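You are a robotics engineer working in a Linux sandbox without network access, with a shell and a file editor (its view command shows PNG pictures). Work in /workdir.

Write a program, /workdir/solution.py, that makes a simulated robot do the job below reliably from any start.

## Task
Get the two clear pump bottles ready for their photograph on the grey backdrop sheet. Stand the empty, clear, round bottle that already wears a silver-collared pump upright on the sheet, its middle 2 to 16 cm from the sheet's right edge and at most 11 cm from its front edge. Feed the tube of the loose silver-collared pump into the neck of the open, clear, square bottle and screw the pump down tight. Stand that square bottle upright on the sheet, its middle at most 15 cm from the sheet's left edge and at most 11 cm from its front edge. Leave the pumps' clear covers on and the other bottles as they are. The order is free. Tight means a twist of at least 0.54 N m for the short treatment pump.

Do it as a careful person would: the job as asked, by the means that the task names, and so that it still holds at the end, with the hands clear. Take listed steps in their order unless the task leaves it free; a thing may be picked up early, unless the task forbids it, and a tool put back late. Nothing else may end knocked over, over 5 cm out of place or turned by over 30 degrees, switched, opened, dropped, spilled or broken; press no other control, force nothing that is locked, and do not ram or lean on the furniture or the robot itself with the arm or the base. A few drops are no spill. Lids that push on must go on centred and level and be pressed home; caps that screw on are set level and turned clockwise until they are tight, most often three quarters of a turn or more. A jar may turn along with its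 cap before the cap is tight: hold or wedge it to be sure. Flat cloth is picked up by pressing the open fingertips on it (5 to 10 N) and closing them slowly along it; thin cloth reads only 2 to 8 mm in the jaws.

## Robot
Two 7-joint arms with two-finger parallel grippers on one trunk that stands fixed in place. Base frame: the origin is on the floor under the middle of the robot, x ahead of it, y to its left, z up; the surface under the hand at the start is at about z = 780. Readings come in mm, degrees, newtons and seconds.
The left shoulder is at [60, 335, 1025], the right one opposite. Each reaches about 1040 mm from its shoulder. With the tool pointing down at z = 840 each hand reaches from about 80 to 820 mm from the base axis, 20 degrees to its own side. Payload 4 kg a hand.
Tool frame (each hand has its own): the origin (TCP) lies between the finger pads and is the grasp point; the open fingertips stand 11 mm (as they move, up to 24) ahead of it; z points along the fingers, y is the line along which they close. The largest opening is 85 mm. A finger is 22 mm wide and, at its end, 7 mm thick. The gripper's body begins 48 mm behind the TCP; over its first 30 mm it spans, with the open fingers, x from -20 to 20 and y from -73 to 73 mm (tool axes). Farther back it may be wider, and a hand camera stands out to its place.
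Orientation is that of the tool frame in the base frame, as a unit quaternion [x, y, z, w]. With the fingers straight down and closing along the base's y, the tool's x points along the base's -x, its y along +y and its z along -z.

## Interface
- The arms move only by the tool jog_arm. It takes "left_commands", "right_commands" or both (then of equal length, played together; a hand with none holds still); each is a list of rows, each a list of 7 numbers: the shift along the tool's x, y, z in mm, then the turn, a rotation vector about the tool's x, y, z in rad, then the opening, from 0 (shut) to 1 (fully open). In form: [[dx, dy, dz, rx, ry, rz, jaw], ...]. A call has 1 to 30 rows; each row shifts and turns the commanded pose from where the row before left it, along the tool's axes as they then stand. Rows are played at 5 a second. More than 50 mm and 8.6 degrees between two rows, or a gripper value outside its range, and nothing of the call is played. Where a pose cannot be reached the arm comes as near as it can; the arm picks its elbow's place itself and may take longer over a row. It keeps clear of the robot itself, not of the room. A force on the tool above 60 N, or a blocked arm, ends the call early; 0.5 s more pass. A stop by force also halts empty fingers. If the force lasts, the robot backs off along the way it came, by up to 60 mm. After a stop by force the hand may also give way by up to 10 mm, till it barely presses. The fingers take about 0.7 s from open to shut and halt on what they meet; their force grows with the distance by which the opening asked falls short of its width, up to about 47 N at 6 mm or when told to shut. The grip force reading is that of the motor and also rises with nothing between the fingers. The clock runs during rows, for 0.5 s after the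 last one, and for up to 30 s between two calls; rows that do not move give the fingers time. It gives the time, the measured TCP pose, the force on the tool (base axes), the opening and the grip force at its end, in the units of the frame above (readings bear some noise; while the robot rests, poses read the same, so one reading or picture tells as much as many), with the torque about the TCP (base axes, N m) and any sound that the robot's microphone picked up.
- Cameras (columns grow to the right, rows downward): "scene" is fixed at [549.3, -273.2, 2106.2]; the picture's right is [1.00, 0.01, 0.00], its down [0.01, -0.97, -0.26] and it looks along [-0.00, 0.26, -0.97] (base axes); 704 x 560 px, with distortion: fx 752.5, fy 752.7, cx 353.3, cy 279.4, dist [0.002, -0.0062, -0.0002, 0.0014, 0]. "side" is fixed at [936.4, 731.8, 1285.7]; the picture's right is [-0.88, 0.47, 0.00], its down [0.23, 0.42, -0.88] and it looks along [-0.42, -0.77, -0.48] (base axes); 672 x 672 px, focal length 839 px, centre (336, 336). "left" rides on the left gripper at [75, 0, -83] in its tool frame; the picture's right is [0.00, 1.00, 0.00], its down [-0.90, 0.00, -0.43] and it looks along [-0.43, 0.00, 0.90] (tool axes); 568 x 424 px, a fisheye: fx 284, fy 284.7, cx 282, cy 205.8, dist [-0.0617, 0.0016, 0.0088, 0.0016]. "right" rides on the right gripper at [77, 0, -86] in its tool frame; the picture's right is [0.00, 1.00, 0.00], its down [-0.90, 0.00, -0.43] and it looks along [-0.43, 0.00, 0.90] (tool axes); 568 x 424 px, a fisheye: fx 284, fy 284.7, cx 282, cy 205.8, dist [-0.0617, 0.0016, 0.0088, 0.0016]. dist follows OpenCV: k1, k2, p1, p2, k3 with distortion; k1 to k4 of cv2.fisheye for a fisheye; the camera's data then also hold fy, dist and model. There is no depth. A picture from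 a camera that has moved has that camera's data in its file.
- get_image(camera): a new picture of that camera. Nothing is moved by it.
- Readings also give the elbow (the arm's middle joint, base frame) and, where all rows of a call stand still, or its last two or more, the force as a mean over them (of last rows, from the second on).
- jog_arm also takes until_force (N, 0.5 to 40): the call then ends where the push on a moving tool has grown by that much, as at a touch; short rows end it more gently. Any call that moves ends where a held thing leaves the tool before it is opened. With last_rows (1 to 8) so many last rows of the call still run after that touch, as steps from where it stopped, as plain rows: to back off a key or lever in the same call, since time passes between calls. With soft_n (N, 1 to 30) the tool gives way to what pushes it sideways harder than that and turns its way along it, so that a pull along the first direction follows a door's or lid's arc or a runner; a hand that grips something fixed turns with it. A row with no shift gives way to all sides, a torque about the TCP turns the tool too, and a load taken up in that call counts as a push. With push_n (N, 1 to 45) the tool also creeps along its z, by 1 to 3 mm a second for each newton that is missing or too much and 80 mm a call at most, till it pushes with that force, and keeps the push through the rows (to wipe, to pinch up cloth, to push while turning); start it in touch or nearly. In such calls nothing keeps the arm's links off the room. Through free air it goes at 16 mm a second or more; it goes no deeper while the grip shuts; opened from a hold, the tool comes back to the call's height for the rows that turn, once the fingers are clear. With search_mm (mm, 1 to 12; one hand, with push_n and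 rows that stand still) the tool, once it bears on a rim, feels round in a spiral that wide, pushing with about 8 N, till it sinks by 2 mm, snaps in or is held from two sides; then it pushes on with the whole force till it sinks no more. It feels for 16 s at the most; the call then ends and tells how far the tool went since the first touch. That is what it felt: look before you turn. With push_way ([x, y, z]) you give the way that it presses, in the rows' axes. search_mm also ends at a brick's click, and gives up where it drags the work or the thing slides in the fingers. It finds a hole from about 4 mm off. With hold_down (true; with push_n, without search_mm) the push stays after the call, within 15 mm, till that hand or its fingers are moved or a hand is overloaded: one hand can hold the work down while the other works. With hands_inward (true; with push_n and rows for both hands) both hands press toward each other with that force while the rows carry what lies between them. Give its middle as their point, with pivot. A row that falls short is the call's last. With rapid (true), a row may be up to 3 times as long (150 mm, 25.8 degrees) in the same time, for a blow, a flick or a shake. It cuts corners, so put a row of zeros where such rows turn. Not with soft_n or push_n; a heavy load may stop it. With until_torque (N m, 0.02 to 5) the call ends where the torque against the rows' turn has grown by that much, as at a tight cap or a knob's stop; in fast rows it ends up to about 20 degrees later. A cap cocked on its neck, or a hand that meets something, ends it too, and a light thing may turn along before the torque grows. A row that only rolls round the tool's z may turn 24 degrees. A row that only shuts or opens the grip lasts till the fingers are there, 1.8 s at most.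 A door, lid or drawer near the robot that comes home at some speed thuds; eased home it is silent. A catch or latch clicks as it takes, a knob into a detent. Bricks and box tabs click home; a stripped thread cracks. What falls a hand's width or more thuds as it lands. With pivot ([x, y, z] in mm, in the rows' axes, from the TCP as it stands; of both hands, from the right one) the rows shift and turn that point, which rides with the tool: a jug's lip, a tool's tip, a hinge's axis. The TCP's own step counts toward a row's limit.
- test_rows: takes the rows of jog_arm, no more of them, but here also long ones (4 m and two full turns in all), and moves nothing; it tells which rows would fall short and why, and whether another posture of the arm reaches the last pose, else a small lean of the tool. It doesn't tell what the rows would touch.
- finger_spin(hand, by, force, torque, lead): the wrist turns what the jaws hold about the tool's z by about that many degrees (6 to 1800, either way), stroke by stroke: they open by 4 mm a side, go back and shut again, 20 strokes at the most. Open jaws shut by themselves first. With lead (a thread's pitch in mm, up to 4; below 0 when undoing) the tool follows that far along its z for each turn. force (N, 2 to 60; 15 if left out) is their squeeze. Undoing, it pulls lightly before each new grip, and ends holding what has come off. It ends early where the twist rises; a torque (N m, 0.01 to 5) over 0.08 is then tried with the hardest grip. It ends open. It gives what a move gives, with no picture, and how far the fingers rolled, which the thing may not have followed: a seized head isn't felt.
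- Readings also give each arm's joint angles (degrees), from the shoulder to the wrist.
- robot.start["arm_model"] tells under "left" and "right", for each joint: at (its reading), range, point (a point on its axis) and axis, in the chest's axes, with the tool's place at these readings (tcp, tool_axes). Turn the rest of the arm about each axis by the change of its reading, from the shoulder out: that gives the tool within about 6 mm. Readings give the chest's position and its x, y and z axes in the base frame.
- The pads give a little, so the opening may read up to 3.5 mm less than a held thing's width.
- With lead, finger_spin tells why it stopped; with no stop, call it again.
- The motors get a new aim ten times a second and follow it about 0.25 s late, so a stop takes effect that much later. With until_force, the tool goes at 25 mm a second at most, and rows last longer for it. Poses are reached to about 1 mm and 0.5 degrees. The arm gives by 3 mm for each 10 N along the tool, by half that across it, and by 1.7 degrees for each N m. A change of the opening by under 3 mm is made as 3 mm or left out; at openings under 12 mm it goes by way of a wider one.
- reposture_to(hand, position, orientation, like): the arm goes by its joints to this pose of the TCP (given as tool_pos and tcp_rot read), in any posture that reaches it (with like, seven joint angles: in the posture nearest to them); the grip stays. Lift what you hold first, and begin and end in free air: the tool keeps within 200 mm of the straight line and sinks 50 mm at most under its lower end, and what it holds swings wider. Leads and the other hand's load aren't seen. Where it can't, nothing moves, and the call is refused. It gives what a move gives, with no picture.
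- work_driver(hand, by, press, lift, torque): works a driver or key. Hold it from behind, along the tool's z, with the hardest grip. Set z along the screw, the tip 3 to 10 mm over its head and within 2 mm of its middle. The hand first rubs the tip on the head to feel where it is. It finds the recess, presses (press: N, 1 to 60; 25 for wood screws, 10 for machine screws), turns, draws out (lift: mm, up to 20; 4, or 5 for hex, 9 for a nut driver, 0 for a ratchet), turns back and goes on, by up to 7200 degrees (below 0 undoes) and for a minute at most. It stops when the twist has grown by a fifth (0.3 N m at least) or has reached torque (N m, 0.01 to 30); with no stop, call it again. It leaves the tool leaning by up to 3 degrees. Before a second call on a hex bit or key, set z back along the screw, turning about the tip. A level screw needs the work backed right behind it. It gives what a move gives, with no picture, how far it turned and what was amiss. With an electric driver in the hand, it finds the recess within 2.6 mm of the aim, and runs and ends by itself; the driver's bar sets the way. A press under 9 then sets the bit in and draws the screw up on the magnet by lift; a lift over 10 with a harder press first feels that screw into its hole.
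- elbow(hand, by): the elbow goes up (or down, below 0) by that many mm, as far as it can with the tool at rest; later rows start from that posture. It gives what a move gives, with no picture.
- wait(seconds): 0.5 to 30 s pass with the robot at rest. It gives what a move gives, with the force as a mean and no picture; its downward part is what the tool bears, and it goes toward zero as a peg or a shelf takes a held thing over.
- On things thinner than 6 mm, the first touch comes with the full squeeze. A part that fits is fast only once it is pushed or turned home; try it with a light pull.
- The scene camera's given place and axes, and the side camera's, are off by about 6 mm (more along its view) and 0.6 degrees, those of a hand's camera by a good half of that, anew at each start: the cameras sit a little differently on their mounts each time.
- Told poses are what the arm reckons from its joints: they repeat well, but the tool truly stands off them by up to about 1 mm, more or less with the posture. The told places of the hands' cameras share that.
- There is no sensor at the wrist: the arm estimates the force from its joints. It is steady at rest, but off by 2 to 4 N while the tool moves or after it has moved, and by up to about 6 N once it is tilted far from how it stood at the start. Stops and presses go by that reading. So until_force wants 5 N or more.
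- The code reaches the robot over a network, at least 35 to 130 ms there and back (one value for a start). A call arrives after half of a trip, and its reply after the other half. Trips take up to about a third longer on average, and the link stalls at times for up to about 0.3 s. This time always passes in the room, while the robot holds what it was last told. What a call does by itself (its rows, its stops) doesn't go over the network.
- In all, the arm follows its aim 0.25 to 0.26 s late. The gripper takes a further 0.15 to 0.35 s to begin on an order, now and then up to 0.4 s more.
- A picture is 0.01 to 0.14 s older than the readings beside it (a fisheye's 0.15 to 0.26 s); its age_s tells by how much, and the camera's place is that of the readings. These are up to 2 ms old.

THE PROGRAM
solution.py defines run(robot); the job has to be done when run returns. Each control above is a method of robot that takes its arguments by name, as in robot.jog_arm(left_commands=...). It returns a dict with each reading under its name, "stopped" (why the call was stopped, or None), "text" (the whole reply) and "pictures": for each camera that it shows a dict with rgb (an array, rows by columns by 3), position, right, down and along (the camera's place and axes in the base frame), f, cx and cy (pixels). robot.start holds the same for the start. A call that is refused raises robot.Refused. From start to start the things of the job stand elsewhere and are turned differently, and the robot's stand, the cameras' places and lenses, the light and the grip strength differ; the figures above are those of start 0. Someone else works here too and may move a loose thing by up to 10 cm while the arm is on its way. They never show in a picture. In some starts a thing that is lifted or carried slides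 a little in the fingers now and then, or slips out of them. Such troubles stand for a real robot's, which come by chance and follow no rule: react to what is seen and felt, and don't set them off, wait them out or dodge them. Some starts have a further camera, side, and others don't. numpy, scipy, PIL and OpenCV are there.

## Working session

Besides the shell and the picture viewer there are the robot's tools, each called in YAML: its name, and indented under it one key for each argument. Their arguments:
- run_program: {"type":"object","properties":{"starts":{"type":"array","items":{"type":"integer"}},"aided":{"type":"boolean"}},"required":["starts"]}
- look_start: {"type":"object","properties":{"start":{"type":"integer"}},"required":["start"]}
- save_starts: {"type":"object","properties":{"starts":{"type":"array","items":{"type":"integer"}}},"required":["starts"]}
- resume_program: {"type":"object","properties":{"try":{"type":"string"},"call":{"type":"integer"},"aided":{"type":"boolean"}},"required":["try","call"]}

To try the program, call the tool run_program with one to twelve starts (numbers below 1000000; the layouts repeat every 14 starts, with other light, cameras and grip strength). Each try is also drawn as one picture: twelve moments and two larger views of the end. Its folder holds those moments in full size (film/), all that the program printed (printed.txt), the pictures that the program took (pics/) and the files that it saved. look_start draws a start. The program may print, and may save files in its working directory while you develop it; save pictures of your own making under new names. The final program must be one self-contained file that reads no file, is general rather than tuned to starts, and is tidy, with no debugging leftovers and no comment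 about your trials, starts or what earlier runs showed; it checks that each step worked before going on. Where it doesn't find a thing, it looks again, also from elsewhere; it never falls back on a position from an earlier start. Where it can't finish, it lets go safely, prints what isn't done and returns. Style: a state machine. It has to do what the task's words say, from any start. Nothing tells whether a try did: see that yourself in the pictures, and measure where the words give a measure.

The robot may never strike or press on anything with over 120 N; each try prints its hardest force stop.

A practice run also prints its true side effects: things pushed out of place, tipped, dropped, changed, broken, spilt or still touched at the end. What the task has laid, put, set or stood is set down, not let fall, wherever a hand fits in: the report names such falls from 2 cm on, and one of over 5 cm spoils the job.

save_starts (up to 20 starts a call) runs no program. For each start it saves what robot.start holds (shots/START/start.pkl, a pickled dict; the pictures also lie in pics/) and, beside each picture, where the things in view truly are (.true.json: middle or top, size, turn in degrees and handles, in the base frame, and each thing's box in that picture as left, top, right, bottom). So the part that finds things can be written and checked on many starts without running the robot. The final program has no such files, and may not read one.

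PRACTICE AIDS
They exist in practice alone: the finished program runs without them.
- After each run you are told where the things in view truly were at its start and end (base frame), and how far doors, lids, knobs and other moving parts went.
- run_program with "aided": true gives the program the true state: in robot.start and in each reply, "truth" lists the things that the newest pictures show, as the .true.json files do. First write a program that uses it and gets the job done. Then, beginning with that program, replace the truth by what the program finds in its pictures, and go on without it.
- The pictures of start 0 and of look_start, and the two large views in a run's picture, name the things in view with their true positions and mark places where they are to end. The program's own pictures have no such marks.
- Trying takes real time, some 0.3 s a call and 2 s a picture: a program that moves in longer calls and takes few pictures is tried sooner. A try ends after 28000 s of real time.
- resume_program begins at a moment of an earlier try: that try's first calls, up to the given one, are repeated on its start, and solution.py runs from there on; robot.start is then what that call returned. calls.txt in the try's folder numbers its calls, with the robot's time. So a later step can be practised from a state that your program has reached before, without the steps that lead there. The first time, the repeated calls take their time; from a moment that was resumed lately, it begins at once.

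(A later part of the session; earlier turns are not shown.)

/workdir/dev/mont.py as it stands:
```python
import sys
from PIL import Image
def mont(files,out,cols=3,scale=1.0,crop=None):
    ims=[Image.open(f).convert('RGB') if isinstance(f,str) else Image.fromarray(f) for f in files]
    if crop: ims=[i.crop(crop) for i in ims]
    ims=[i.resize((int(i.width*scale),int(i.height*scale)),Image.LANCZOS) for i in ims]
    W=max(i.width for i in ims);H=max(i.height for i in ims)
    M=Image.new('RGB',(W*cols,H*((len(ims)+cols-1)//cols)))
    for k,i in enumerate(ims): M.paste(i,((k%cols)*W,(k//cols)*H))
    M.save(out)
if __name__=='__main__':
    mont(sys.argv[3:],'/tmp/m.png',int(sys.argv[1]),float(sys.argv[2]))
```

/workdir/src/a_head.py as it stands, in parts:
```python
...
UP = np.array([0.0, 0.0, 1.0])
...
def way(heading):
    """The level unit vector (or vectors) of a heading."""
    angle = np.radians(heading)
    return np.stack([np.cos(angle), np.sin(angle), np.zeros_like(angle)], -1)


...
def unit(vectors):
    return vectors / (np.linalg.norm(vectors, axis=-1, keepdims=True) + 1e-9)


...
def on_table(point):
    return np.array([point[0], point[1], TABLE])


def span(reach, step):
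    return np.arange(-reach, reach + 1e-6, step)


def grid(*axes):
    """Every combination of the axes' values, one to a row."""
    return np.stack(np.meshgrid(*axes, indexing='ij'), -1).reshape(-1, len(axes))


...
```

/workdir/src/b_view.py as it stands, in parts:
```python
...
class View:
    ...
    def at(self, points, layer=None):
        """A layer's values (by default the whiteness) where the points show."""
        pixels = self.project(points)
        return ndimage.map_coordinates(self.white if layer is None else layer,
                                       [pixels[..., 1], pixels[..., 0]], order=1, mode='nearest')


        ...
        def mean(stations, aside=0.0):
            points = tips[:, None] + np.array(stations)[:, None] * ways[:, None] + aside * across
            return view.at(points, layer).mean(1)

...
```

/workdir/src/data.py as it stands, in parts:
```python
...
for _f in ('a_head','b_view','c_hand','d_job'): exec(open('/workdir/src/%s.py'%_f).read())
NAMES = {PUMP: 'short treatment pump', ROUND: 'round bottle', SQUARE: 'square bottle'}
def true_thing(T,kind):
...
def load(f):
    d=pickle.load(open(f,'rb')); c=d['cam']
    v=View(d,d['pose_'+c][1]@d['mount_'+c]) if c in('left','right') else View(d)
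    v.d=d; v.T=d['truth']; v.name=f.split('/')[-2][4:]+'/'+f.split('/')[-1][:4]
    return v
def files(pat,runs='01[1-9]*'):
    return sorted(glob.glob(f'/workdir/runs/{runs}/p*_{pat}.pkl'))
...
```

View /tmp/m.png

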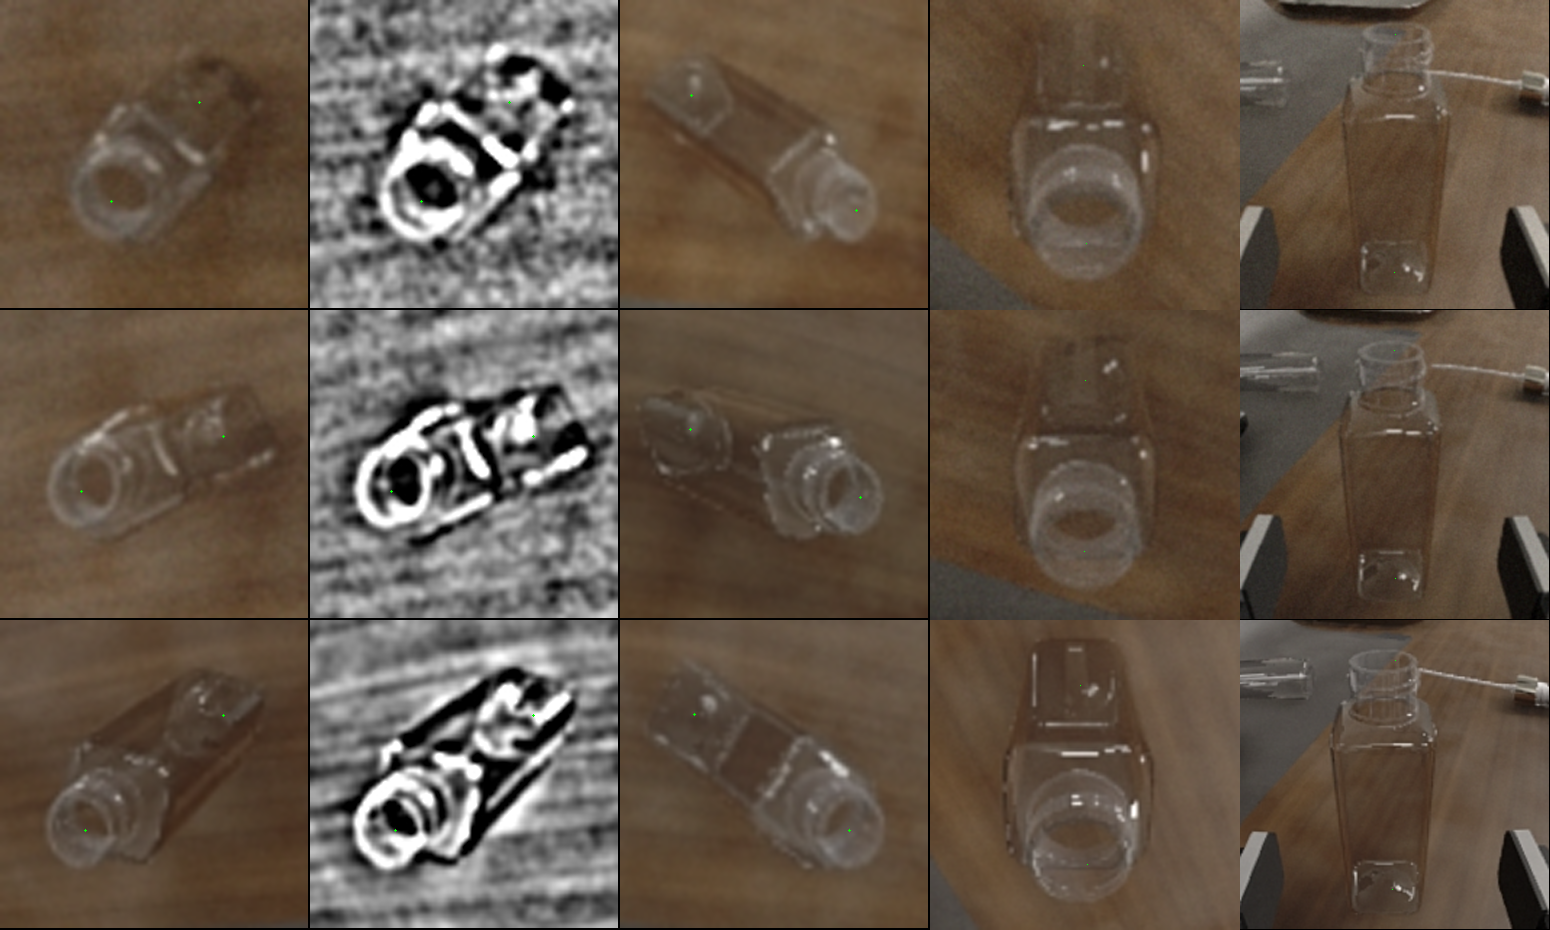

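```bash
cat > /tmp/t4.py <<'E'
exec(open('/workdir/src/data.py').read())
def line(v,P,T,px=1.5):
    sight=P-v.pos; e=np.linalg.norm(sight,axis=-1,keepdims=True)*px/v.focal[0]
    N=unit(np.cross(T,sight))*e; A=unit(np.cross(sight,N))*e
    c=v.at(P); a,b=v.at(P+N),v.at(P-N); a2,b2=v.at(P+A),v.at(P-A)
    r=c-(a+b)/2; g=(a-b)/2; r2=c-(a2+b2)/2; g2=(a2-b2)/2
    return np.tanh(r/.02).mean(-1), (np.tanh(np.hypot(r,g)/.04)-np.tanh(np.hypot(r2,g2)/.04)).mean(-1)
def ring(r,z):
    a=np.arange(0,360,15.); return r*way(a)+z*UP, way(a+90)
def sq(h,z,yaw):
    k,s=grid(np.arange(4)*90.+yaw,span(10,5)).T
    return h*way(k)+s[:,None]*way(k+90)+z*UP, way(k+90)
def vert(v,c,yaw,rad,half=18):
    side=unit(np.cross(UP,c-v.pos)); P=[]
    cs=[(half-rad)*2**.5*way(yaw+45+90.*k) for k in range(4)]
    for s in(-1,1):
        b=max(cs,key=lambda q:s*q@side)+s*rad*side
        P+=[b+z*UP for z in range(10,86,8)]
    return np.array(P),np.tile(UP,(len(P),1))
sets={'survey':[files('survey_'+c,r.split('/')[-1])[0] for r in sorted(glob.glob('/workdir/runs/01[1-3]*')) for c in('left','right')],
 'hover':[files('fetch_square_left',r.split('/')[-1])[0] for r in sorted(glob.glob('/workdir/runs/01[1-3]*'))],
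 'side':[files('hold_square_left',r.split('/')[-1])[0] for r in sorted(glob.glob('/workdir/runs/01[1-3]*'))]}
np.set_printoptions(linewidth=200,precision=2,suppress=True)
for name,fs in sets.items():
    R={}; errs=[]
    for f in fs:
        v=load(f); t=v.T['square bottle']; c=on_table(t['centre']); yaw=t['yaw']
        D=grid(span(4,.5),span(4,.5),span(0,1))
        def sc(P,T): a,b=line(v,c+D[:,None]+P,T); return a+b
        s=sc(*ring(10,116))+sc(*sq(17.3,90,yaw))+sc(*sq(17,1,yaw))+sc(*vert(v,c,yaw,6)); d=D[s.argmax()]; errs.append(d[:2]); c=c+d
        for z in(118,116,114,110,106,102,99,97,95):
            for r in(9,10,11,12,13): P,T=ring(r,z); R.setdefault(('ring',z),{}).setdefault(r,[]).append(line(v,c+P,T))
        for z in(94,92,90,88,86,84,4,2,0):
            for r in(15,16,17,18,19): P,T=sq(r,z,yaw); R.setdefault(('sq',z),{}).setdefault(r,[]).append(line(v,c+P,T))
        for rad in(2,4,6,8):
            for h in(16,17,18,19,20): P,T=vert(v,c,yaw,rad,h); R.setdefault(('vert',rad),{}).setdefault(h,[]).append(line(v,c+P,T))
    print(name,len(fs),'err',np.mean(errs,0),np.std(errs,0))
    for k,x in R.items():
        m=np.array([np.mean(y,0) for y in x.values()]); print(k,'ridge',(m[:,0]*100).astype(int),'energy',(m[:,1]*100).astype(int))
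E
python3 /tmp/t4.py
```

```text
survey 26 err [-1.69 -0.04] [1.64 2.13]
('ring', 118) ridge [ 45  47  13 -18 -37] energy [24 24 23 23 21]
('ring', 116) ridge [ 68  77  43 -12 -40] energy [23 27 23 22 24]
('ring', 114) ridge [59 60 42 19 -2] energy [17 21 23 22 23]
('ring', 110) ridge [19 38 44 35 15] energy [ 7  8 11 17 22]
('ring', 106) ridge [ 60  42   9 -11 -13] energy [ 8  7 10 14 14]
('ring', 102) ridge [22 20 16 20 20] energy [13 13 10  8 10]
('ring', 99) ridge [-16  17  46  49  33] energy [10 12 13 13 11]
('ring', 97) ridge [-13  17  38  34  18] energy [ 9 15 15 13 10]
('ring', 95) ridge [-6  5  3  7 11] energy [13 14 16 13  8]
('sq', 94) ridge [ 33  22   0 -25 -39] energy [20 23 25 24 21]
('sq', 92) ridge [ 31  18  -3 -24 -36] energy [19 25 26 23 19]
('sq', 90) ridge [ 14   0  -7 -15 -23] energy [20 24 25 21 16]
('sq', 88) ridge [ -7 -10 -10  -7  -9] energy [21 23 21 16  9]
('sq', 86) ridge [-21 -18  -6   2   1] energy [21 21 16  9  6]
('sq', 84) ridge [-29 -17  -1   7   7] energy [19 16 10  6  5]
('sq', 4) ridge [ 13  19   8  -8 -17] energy [13 16 19 20 19]
('sq', 2) ridge [  9  27  34  12 -16] energy [11 15 18 19 17]
('sq', 0) ridge [ 7 28 37 25 -3] energy [11 14 16 16 15]
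('vert', 2) ridge [12 30 17  0 -7] energy [30 25 15  6  4]
('vert', 4) ridge [-4 24 27  5 -7] energy [32 28 21 10  4]
('vert', 6) ridge [-21   8  31  14  -3] energy [32 30 25 15  6]
('vert', 8) ridge [-20 -12  22  24   2] energy [29 32 27 19 10]
hover 13 err [-1.46 -0.58] [1.03 0.85]
('ring', 118) ridge [ 18  12 -14 -21 -17] energy [27 34 31 21 18]
('ring', 116) ridge [ 18  47   9 -27 -16] energy [21 31 34 36 27]
('ring', 114) ridge [22 18 15 26  8] energy [20 24 29 36 31]
('ring', 110) ridge [-14  10  27  16   2] energy [21 21 25 30 30]
('ring', 106) ridge [ 40  10  -6 -11 -13] energy [21 24 27 23 29]
('ring', 102) ridge [ 7  8  9 15  3] energy [28 24 24 29 27]
('ring', 99) ridge [-18  18  31  15  -4] energy [24 34 29 25 29]
('ring', 97) ridge [-35  17  29  -4  -8] energy [23 33 36 31 22]
('ring', 95) ridge [ -6   0 -18   0   1] energy [14 24 35 32 20]
('sq', 94) ridge [ 21  -6 -10 -33   3] energy [28 32 31 18 14]
('sq', 92) ridge [  7 -18   0  -6 -19] energy [33 31 32 22 12]
('sq', 90) ridge [ -7 -13   5  16 -20] energy [38 34 29 22 13]
('sq', 88) ridge [-17   9  11   7  -8] energy [35 35 29 21 12]
('sq', 86) ridge [-18  12   5  14 -11] energy [26 29 28 25 13]
('sq', 84) ridge [-3  0 -5  9 -2] energy [20 24 26 25 16]
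('sq', 4) ridge [ -7   4  -4 -18 -14] energy [22 27 31 35 30]
('sq', 2) ridge [-27   5  26   0 -23] energy [24 27 31 32 29]
('sq', 0) ridge [-42   0  36  18 -17] energy [27 28 29 28 26]
('vert', 2) ridge [ -7 -18 -16   9  14] energy [24 14  8 10  9]
('vert', 4) ridge [  0 -22  -6  17   8] energy [23 20 11  8  7]
('vert', 6) ridge [ -2 -18   4  11   7] energy [29 22 15 12  9]
('vert', 8) ridge [-14   0   7   7  -2] energy [24 25 22 12  9]
side 13 err [-0.69  0.69] [2.31 1.74]
('ring', 118) ridge [-20 -23 -16 -11   3] energy [ 8  6  8 10 13]
('ring', 116) ridge [ 46  62  26 -11 -32] energy [37 42 38 29 22]
('ring', 114) ridge [-32 -31 -22 -14   4] energy [ 3 -1  0  3  6]
('ring', 110) ridge [  4   5   0   0 -12] energy [16 13  9  7  7]
('ring', 106) ridge [-15 -12 -12  -2   0] energy [ 7  2  3  0 -1]
('ring', 102) ridge [ -7 -16 -16 -13   5] energy [-1 -2  1  2  5]
('ring', 99) ridge [18 12  9 10 13] energy [18 21 23 22 19]
('ring', 97) ridge [  0 -14 -17  -3   2] energy [10 14 19 21 19]
('ring', 95) ridge [ 0 -8 -7 -1 -4] energy [ 2 -1 -1  0  4]
('sq', 94) ridge [  3   6   0  -4 -22] energy [23 23 23 23 20]
('sq', 92) ridge [-18 -19 -12   0 -15] energy [16 19 18 14  8]
('sq', 90) ridge [ 0 -4 -1  1 -8] energy [8 7 9 9 5]
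('sq', 88) ridge [12 -4 -7  4 -1] energy [8 8 8 8 7]
('sq', 86) ridge [12 -4 -8  8 11] energy [ 9 13 13 12 10]
('sq', 84) ridge [ 16   8 -10  -5   9] energy [10 13 13 13 14]
('sq', 4) ridge [ 25   3 -23 -22 -17] energy [28 34 36 34 28]
('sq', 2) ridge [ 2 -4  4 17 -6] energy [29 33 32 28 26]
('sq', 0) ridge [-18 -23  -8  18  21] energy [27 36 28 21 20]
('vert', 2) ridge [-36  12  14   6  -8] energy [31 35 23 20 16]
('vert', 4) ridge [-34   3  25  -4 -10] energy [30 33 27 18 20]
('vert', 6) ridge [-19  -9  37 -13 -18] energy [32 32 31 23 22]
('vert', 8) ridge [ -6 -22  26 -10 -14] energy [31 32 37 29 21]
```

```bash
cd /workdir/src; wc -l *.py; cat a_head.py b_view.py
```

```text
   98 a_head.py
  104 b_view.py
  189 c_hand.py
  414 d_job.py
   32 data.py
   17 y_truth.py
   70 z_aid.py
  924 total
"""Ready two clear pump bottles for their photograph.

The left hand holds the square bottle while the right one feeds the pump's tube into its neck and
screws the pump down; then both bottles are stood on the backdrop sheet. A state machine leads
through the steps. Its hub is a survey of the table, to which every setback returns.

Lengths are in mm and angles in degrees, in the base frame unless said otherwise.
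"""
import math
from collections import namedtuple

import cv2
import numpy as np
from scipy import ndimage
from scipy.spatial.transform import Rotation

UP = np.array([0.0, 0.0, 1.0])
TABLE = 780.0

# What wears a pump. Along its axis a thing is measured from the middle of the silver collar:
# it ends `length` below that and is gripped at `grip`, where the jaws read `gap`.
Kind = namedtuple('Kind', 'name radius length grip gap')
PUMP = Kind('loose pump', 13.5, 103.0, 2.0, 26.7)
ROUND = Kind('round bottle', 19.0, 119.8, -47.0, 35.4)
SQUARE = Kind('square bottle', 18.0, 110.7, -47.0, 36.5)
COVER_TOP = 37.3        # above the middle of the collar
NECK_TOP = 116.0        # of the open square bottle, above its foot

Pose = namedtuple('Pose', 'pos heading pitch')      # of a tool; see tool_axes
Thing = namedtuple('Thing', 'kind collar axis')     # the axis points to the cover
Bottle = namedtuple('Bottle', 'foot yaw')           # the open square bottle, standing


class Setback(Exception):
    """A step did not work out."""


# ---------------------------------------------------------------------------------- geometry

def way(heading):
    """The level unit vector (or vectors) of a heading."""
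    angle = np.radians(heading)
    return np.stack([np.cos(angle), np.sin(angle), np.zeros_like(angle)], -1)


def heading_of(vector):
    return math.degrees(math.atan2(vector[1], vector[0]))


def nearest(angle, to, period=360.0):
    """The angle, changed by whole periods to come nearest to another."""
    return angle - period * round((angle - to) / period)


def unit(vectors):
    return vectors / (np.linalg.norm(vectors, axis=-1, keepdims=True) + 1e-9)


def apart(a, b):
    """The distance between points as seen from above."""
    return np.linalg.norm((np.asarray(a) - b)[..., :2], axis=-1)


def on_table(point):
    return np.array([point[0], point[1], TABLE])


def span(reach, step):
    return np.arange(-reach, reach + 1e-6, step)


def grid(*axes):
    """Every combination of the axes' values, one to a row."""
    return np.stack(np.meshgrid(*axes, indexing='ij'), -1).reshape(-1, len(axes))


def tool_axes(heading, pitch):
    """A tool's x, y and z as columns. The fingers point along the heading, pitched down
    (90: straight down), and close level; the camera is above them or on the heading's side."""
    sin, cos = math.sin(math.radians(pitch)), math.cos(math.radians(pitch))
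    x, z = way(heading) * sin + UP * cos, way(heading) * cos - UP * sin
    return np.column_stack([x, np.cross(z, x), z])


def shifted(pose, by):
    return pose._replace(pos=pose.pos + by)


def backed(pose, distance):
    """The pose drawn back along its fingers."""
    return shifted(pose, -distance * tool_axes(pose.heading, pose.pitch)[:, 2])


def holding(point, offset, heading, pitch):
    """The pose in which the tool's point `offset` is at `point`."""
    return Pose(point - tool_axes(heading, pitch) @ offset, heading, pitch)


# ------------------------------------------------------------------------------------ seeing

CAMERA = np.array([76.0, 0.0, -84.0])       # in the tool frame
Sheet = namedtuple('Sheet', 'front left right')


class View:
    """A picture and the camera that took it."""

    def __init__(self, picture, shift=(0, 0, 0)):
        self.rgb = np.asarray(picture['rgb'], np.float32)
        self.pos = np.add(picture['position'], shift)
        self.axes = np.column_stack([picture['right'], picture['down'], picture['along']])
        self.focal = np.array([picture['f'], picture.get('fy', picture['f'])])
        self.centre = np.array([picture['cx'], picture['cy']])
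        self.fisheye = picture.get('model') == 'fisheye'
        self.dist = np.array(picture.get('dist', [0.0] * 5))
        self.white = np.log(cv2.GaussianBlur(self.rgb.min(2), (0, 0), 0.7) + 20)

    def project(self, points):
        """Columns and rows of points."""
        local = (points - self.pos) @ self.axes
        if self.fisheye:
            radius = np.hypot(local[..., 0], local[..., 1]) + 1e-9
            angle = np.arctan2(radius, local[..., 2])
            scale = angle * np.polyval([*self.dist[3::-1], 1], angle ** 2) / radius
        else:
            radius = np.hypot(local[..., 0], local[..., 1]) / local[..., 2]
            scale = np.polyval([*self.dist[1::-1], 1], radius ** 2) / local[..., 2]
        return local[..., :2] * scale[..., None] * self.focal + self.centre

    def at(self, points, layer=None):
        """A layer's values (by default the whiteness) where the points show."""
        pixels = self.project(points)
        return ndimage.map_coordinates(self.white if layer is None else layer,
                                       [pixels[..., 1], pixels[..., 0]], order=1, mode='nearest')


def climb(score, start, *stages):
    """The best parameters and their score, by ever finer grids of (reach, step) per parameter."""
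    for stage in stages:
        trials = start + grid(*[span(reach, step) for reach, step in stage])
        scores = score(trials)
        start = trials[scores.argmax()]
    return start, scores.max()


def mount_error(view, pos, axes):
    """How far a hand's camera sits off its told place, from the light edges of the open pads."""
    points, inward = [], []
    for side in (-1, 1):
        for z in np.linspace(-20, 7, 10):
            points += [[11, side * 44.2, z], [11, side * 49.75, z]]
            inward += [[0, side, 0], [0, -side, 0]]
        for y in np.linspace(45.5, 48.5, 6):
            points.append([11, side * y, 8.9])
            inward.append([0, 0, -1.5])

    def contrast(shifts, width):
        edges, step = np.array(points) - shifts[:, None], width * np.array(inward)
        return (view.at(pos + (edges + step) @ axes.T) - view.at(pos + (edges - step) @ axes.T)).mean(1)

    rough, _ = climb(lambda shifts: contrast(shifts, 1.4), np.zeros(3), [(14, 1.4)] * 3)
    return climb(lambda shifts: contrast(shifts, 0.6), rough, [(1.5, 0.3)] * 3, [(0.3, 0.1)] * 3)[0]


def tube_end(view, layer, origin, along, across, reach):
    """Where a light tube ends in the plane of `along` (up the tube) and `across`, and how plainly."""
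    def score(trials):
        tips = origin + trials[:, :1] * along + trials[:, 1:2] * across
        ways = along + trials[:, 2:] * across

        def mean(stations, aside=0.0):
            points = tips[:, None] + np.array(stations)[:, None] * ways[:, None] + aside * across
            return view.at(points, layer).mean(1)

        shaft = [1.5, 3.5, 5.5, 8, 10.5]
        ridge = (mean(shaft, -0.8) + mean(shaft, 0.8)) / 2 - np.maximum(mean(shaft, -3.2), mean(shaft, 3.2))
        beyond = (mean([-0.7, -1.5]) + np.maximum(mean([-2.5, -4]), mean([-6, -8, -10]))) / 2
        return np.minimum(ridge, mean([0.7, 1.5, 2.5]) - beyond) + 0.15 * ridge

    best, strength = climb(score, np.zeros(3), [(reach[0], 1), (reach[1], 1), (0.3, 0.15)],
                           [(1, 0.25), (1, 0.25), (0.1, 0.05)])
    return origin + best[0] * along + best[1] * across, strength


def find_tip(beside, backdrop, above, aim):
    """The tube's tip near `aim`: the holding hand's camera tells its height and how far it is to
    the side, from what has changed since the backdrop view; the feeding hand's tells the rest."""
    change = np.log(cv2.GaussianBlur(beside.rgb, (0, 0), 1) + 20)
    change -= np.log(cv2.GaussianBlur(backdrop.rgb, (0, 0), 1) + 20)
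    change = np.minimum(np.abs(change - np.median(change, (0, 1))).max(2) / 0.2, 1)
    side = unit(beside.axes[:, 0] * [1, 1, 0])
    first, plain = tube_end(beside, change, aim, UP, side, (16, 22))
    ahead = np.cross(UP, unit(above.axes[:, 0] * [1, 1, 0]))
    second, plainer = tube_end(above, np.exp(above.white) / 200, first, ahead, np.cross(ahead, UP), (8, 12))
    LOG('tip', np.round(first - aim, 1), np.round(second - aim, 1), round(plain, 2), round(plainer, 2))
    if plain < 0.25 or plainer < 0.15:
        return None
    sight = unit(first - beside.pos)
    across = np.cross(ahead, UP)
    return first + sight * ((second - first) @ across) / (sight @ across)
```

```bash
cd /workdir/src; cat c_hand.py
```

```text
# ------------------------------------------------------------------------------------- hands

class Rig:
    """The robot and its latest readings."""

    def __init__(self, robot):
        self.robot = robot
        self.readings = robot.start

    def call(self, tool, **arguments):
        try:
            reply = getattr(self.robot, tool)(**arguments)
        except self.robot.Refused as refusal:
            raise Setback(f'{tool} was refused: {refusal}') from refusal
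        if 'left_tool_pos' in reply:
            self.readings = reply
        return reply

    def picture(self, camera):
        return self.call('get_image', camera=camera)['pictures'][camera]


class Hand:
    """One arm with its gripper and camera."""

    OPEN = 85.0
    SAFE_HEIGHT = TABLE + 215.0
    UPPER_ARM, FOREARM = 421.0, 314.0
    WRIST = 309.5               # behind the TCP
    REACH = (295.0, 705.0)      # of the wrist from the shoulder
    # The room that the hand takes behind its fingers: lowest and highest tool coordinates.
    BODY = (((-40, -73, -95), (40, 73, -35)), ((-54, -50, -330), (97, 50, -85)))

    def __init__(self, rig, side):
        self.rig, self.side = rig, side
        self.sign = 1 if side == 'left' else -1
        self.shoulder = np.array([60.0, 335.0 * self.sign, 1025.0])
        self.turned = -180.0 * self.sign        # the heading, counted through whole turns
        self.jaw = self.OPEN
        self.load = None
        self.posture = list(self.reading('joint angles'))
        picture = rig.robot.start['pictures'].get(side) or rig.picture(side)
        self.mount = mount_error(View(picture), self.pos, self.axes)

    def reading(self, name):
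        return self.rig.readings[f'{self.side}_{name}']

    @property
    def pos(self):
        return np.array(self.reading('tool_pos'), float)

    @property
    def axes(self):
        return Rotation.from_quat(self.reading('tcp_rot')).as_matrix()

    @property
    def pose(self):
        _, y, z = self.axes.T
        heading = nearest(heading_of(y) + 90, self.turned)
        return Pose(self.pos, heading, math.degrees(math.atan2(-z[2], z @ way(heading))))

    def wound(self, heading):
        """The same heading within the wrist's range of turns."""
        return nearest(heading, -30.0 * self.sign)

    def reaches(self, pose):
        line = backed(pose, self.WRIST).pos - self.shoulder
        distance = np.linalg.norm(line)
        if not self.REACH[0] < distance < self.REACH[1] or abs(pose.heading + 30 * self.sign) > 167:
            return False
        slack = math.acos((distance ** 2 + self.FOREARM ** 2 - self.UPPER_ARM ** 2)
                          / (2 * distance * self.FOREARM))
        bend = math.acos(line @ tool_axes(pose.heading, pose.pitch)[:, 2] / distance)
        return math.degrees(bend - slack) < 110

    def fits(self, pose, jaw, obstacles):
        """Whether the open hand keeps clear of the obstacles' points on its way to the pose."""
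        fingers = ((-11, -jaw / 2 - 14, -95), (11, jaw / 2 + 14, 22))
        local = (obstacles - pose.pos) @ tool_axes(pose.heading, pose.pitch)
        return not any(np.all((local > np.subtract(low, 4)) & (local < np.add(high, 4)), 1).any()
                       for low, high in (fingers, *self.BODY))

    def look(self):
        return View(self.rig.picture(self.side), self.axes @ self.mount)

    def jog(self, steps, **options):
        """Plays rows of shift and turn with the present opening; returns why they were stopped."""
        rows = [[*map(float, step), self.jaw / self.OPEN] for step in steps]
        for first in range(0, len(rows), 30):
            commands = {f'{self.side}_commands': rows[first:first + 30]}
            stopped = self.rig.call('jog_arm', **commands, **options)['stopped']
            self.turned = self.pose.heading
            if stopped:
                return stopped
        return None

    def drawn_in(self, pose):
        """The pose, shifted level toward the shoulder or away from it until the wrist is in reach."""
        line = backed(pose, self.WRIST).pos - self.shoulder
        least, most = np.sqrt(np.maximum(np.square(self.REACH) - line[2] ** 2, 0))
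        level = apart(line, 0)
        return shifted(pose, (np.clip(level, least, most) - level) * unit(line * [1, 1, 0]))

    def steps(self, poses, stride):
        """The shifts and turns that lead through the poses."""
        path = [self.pose]
        for pose in poses:
            here, turn = path[-1], np.subtract(pose[1:], path[-1][1:])
            count = math.ceil(max(np.linalg.norm(pose.pos - here.pos) / stride,
                                  np.linalg.norm(turn) / 8.0, 1))
            path += [Pose(here.pos + share * (pose.pos - here.pos), *(here[1:] + share * turn))
                     for share in np.arange(1, count + 1) / count]
        steps, pos, axes = [], self.pos, self.axes
        for pose in map(self.drawn_in, path[1:]):
            new = tool_axes(pose.heading, pose.pitch)
            turn = Rotation.from_matrix(axes.T @ new)
            parts = math.ceil(max(np.linalg.norm(pose.pos - pos) / 48, turn.magnitude() / 0.148, 1))
            for _ in range(parts):
                steps.append([*(pose.pos - pos) @ axes / parts, *turn.as_rotvec() / parts])
                axes = axes @ Rotation.from_rotvec(turn.as_rotvec() / parts).as_matrix()
            pos = pose.pos
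        return steps

    def move(self, *poses, stride=40.0, jaw=None):
        """Goes through the poses in free air, at most `stride` a row."""
        if jaw is not None:
            self.jaw = jaw
        steps = self.steps(poses, stride) + [[0] * 6]
        for first in range(0, len(steps), 20):
            stopped = self.jog(steps[first:first + 20])
            self.check_load()
            if stopped:
                raise Setback(f'the {self.side} hand was {stopped}')
        if np.linalg.norm(self.pos - poses[-1].pos) > 6:
            raise Setback(f'the {self.side} hand fell short')

    def feel(self, *poses, force=6.0, stride=5.0):
        """Goes slowly through the poses; returns whether a touch ended that."""
        stopped = self.jog(self.steps(poses, stride), until_force=force)
        self.check_load()
        return stopped is not None

    def lifted(self, pose):
        """The pose at a safe height."""
        rise = max(self.SAFE_HEIGHT - pose.pos[2], 0)
        return self.drawn_in(Pose(pose.pos + rise * UP, pose.heading, min(pose.pitch, 90)))

    def go_home(self, pose):
        """Goes to a high pose and there takes a posture like that of the start."""
        if self.reading('joint angles')[5] < 30 or abs(self.reading('joint angles')[4]) > 70:
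            here = self.lifted(self.pose)
            self.jog(self.steps([here, Pose(pose.pos - [80, 0, 30], here.heading, 70.0)], 40))
            turn = Rotation.from_matrix(tool_axes(pose.heading, pose.pitch)).as_quat()
            self.rig.call('reposture_to', hand=self.side, position=pose.pos.tolist(),
                          orientation=turn.tolist(), like=self.posture)
            self.turned = pose.heading
        self.move(*([self.lifted(self.pose)] if self.pos[2] < self.SAFE_HEIGHT else []), pose,
                  jaw=self.OPEN)

    def travel(self, pose, jaw=None):
        """Goes to a pose; unless that is close by, over everything that stands on the table."""
        here = self.pose
        close = apart(here.pos, pose.pos) < 25 and abs(here.heading - pose.heading) < 20
        self.move(*([] if close else [self.lifted(here), self.lifted(pose)]), pose, jaw=jaw)

    def grasp(self, kind, gap=None):
        """Shuts the jaws and makes sure that they hold something of the right width."""
        self.jaw = 0.0
        self.jog([[0] * 6])
        if abs(self.reading('finger_gap') - (gap or kind.gap)) > 3:
            raise Setback(f'the {self.side} hand missed the {kind.name}')
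        self.load = kind

    def check_load(self):
        if self.load and self.reading('finger_gap') < 15:
            lost, self.load = self.load, None
            raise Setback(f'the {lost.name} slipped out of the {self.side} hand')

    def release(self, jaw):
        self.load, self.jaw = None, jaw
        self.jog([[0] * 6])

    def set_down(self, pose, jaw, spare=18.0):
        """Lowers the load until the table bears it, about at the pose, and lets it go."""
        if not self.feel(shifted(pose, -spare * UP), force=5.0, stride=3.0):
            raise Setback(f'the {self.load.name} did not meet the table')
        self.release(jaw)
```

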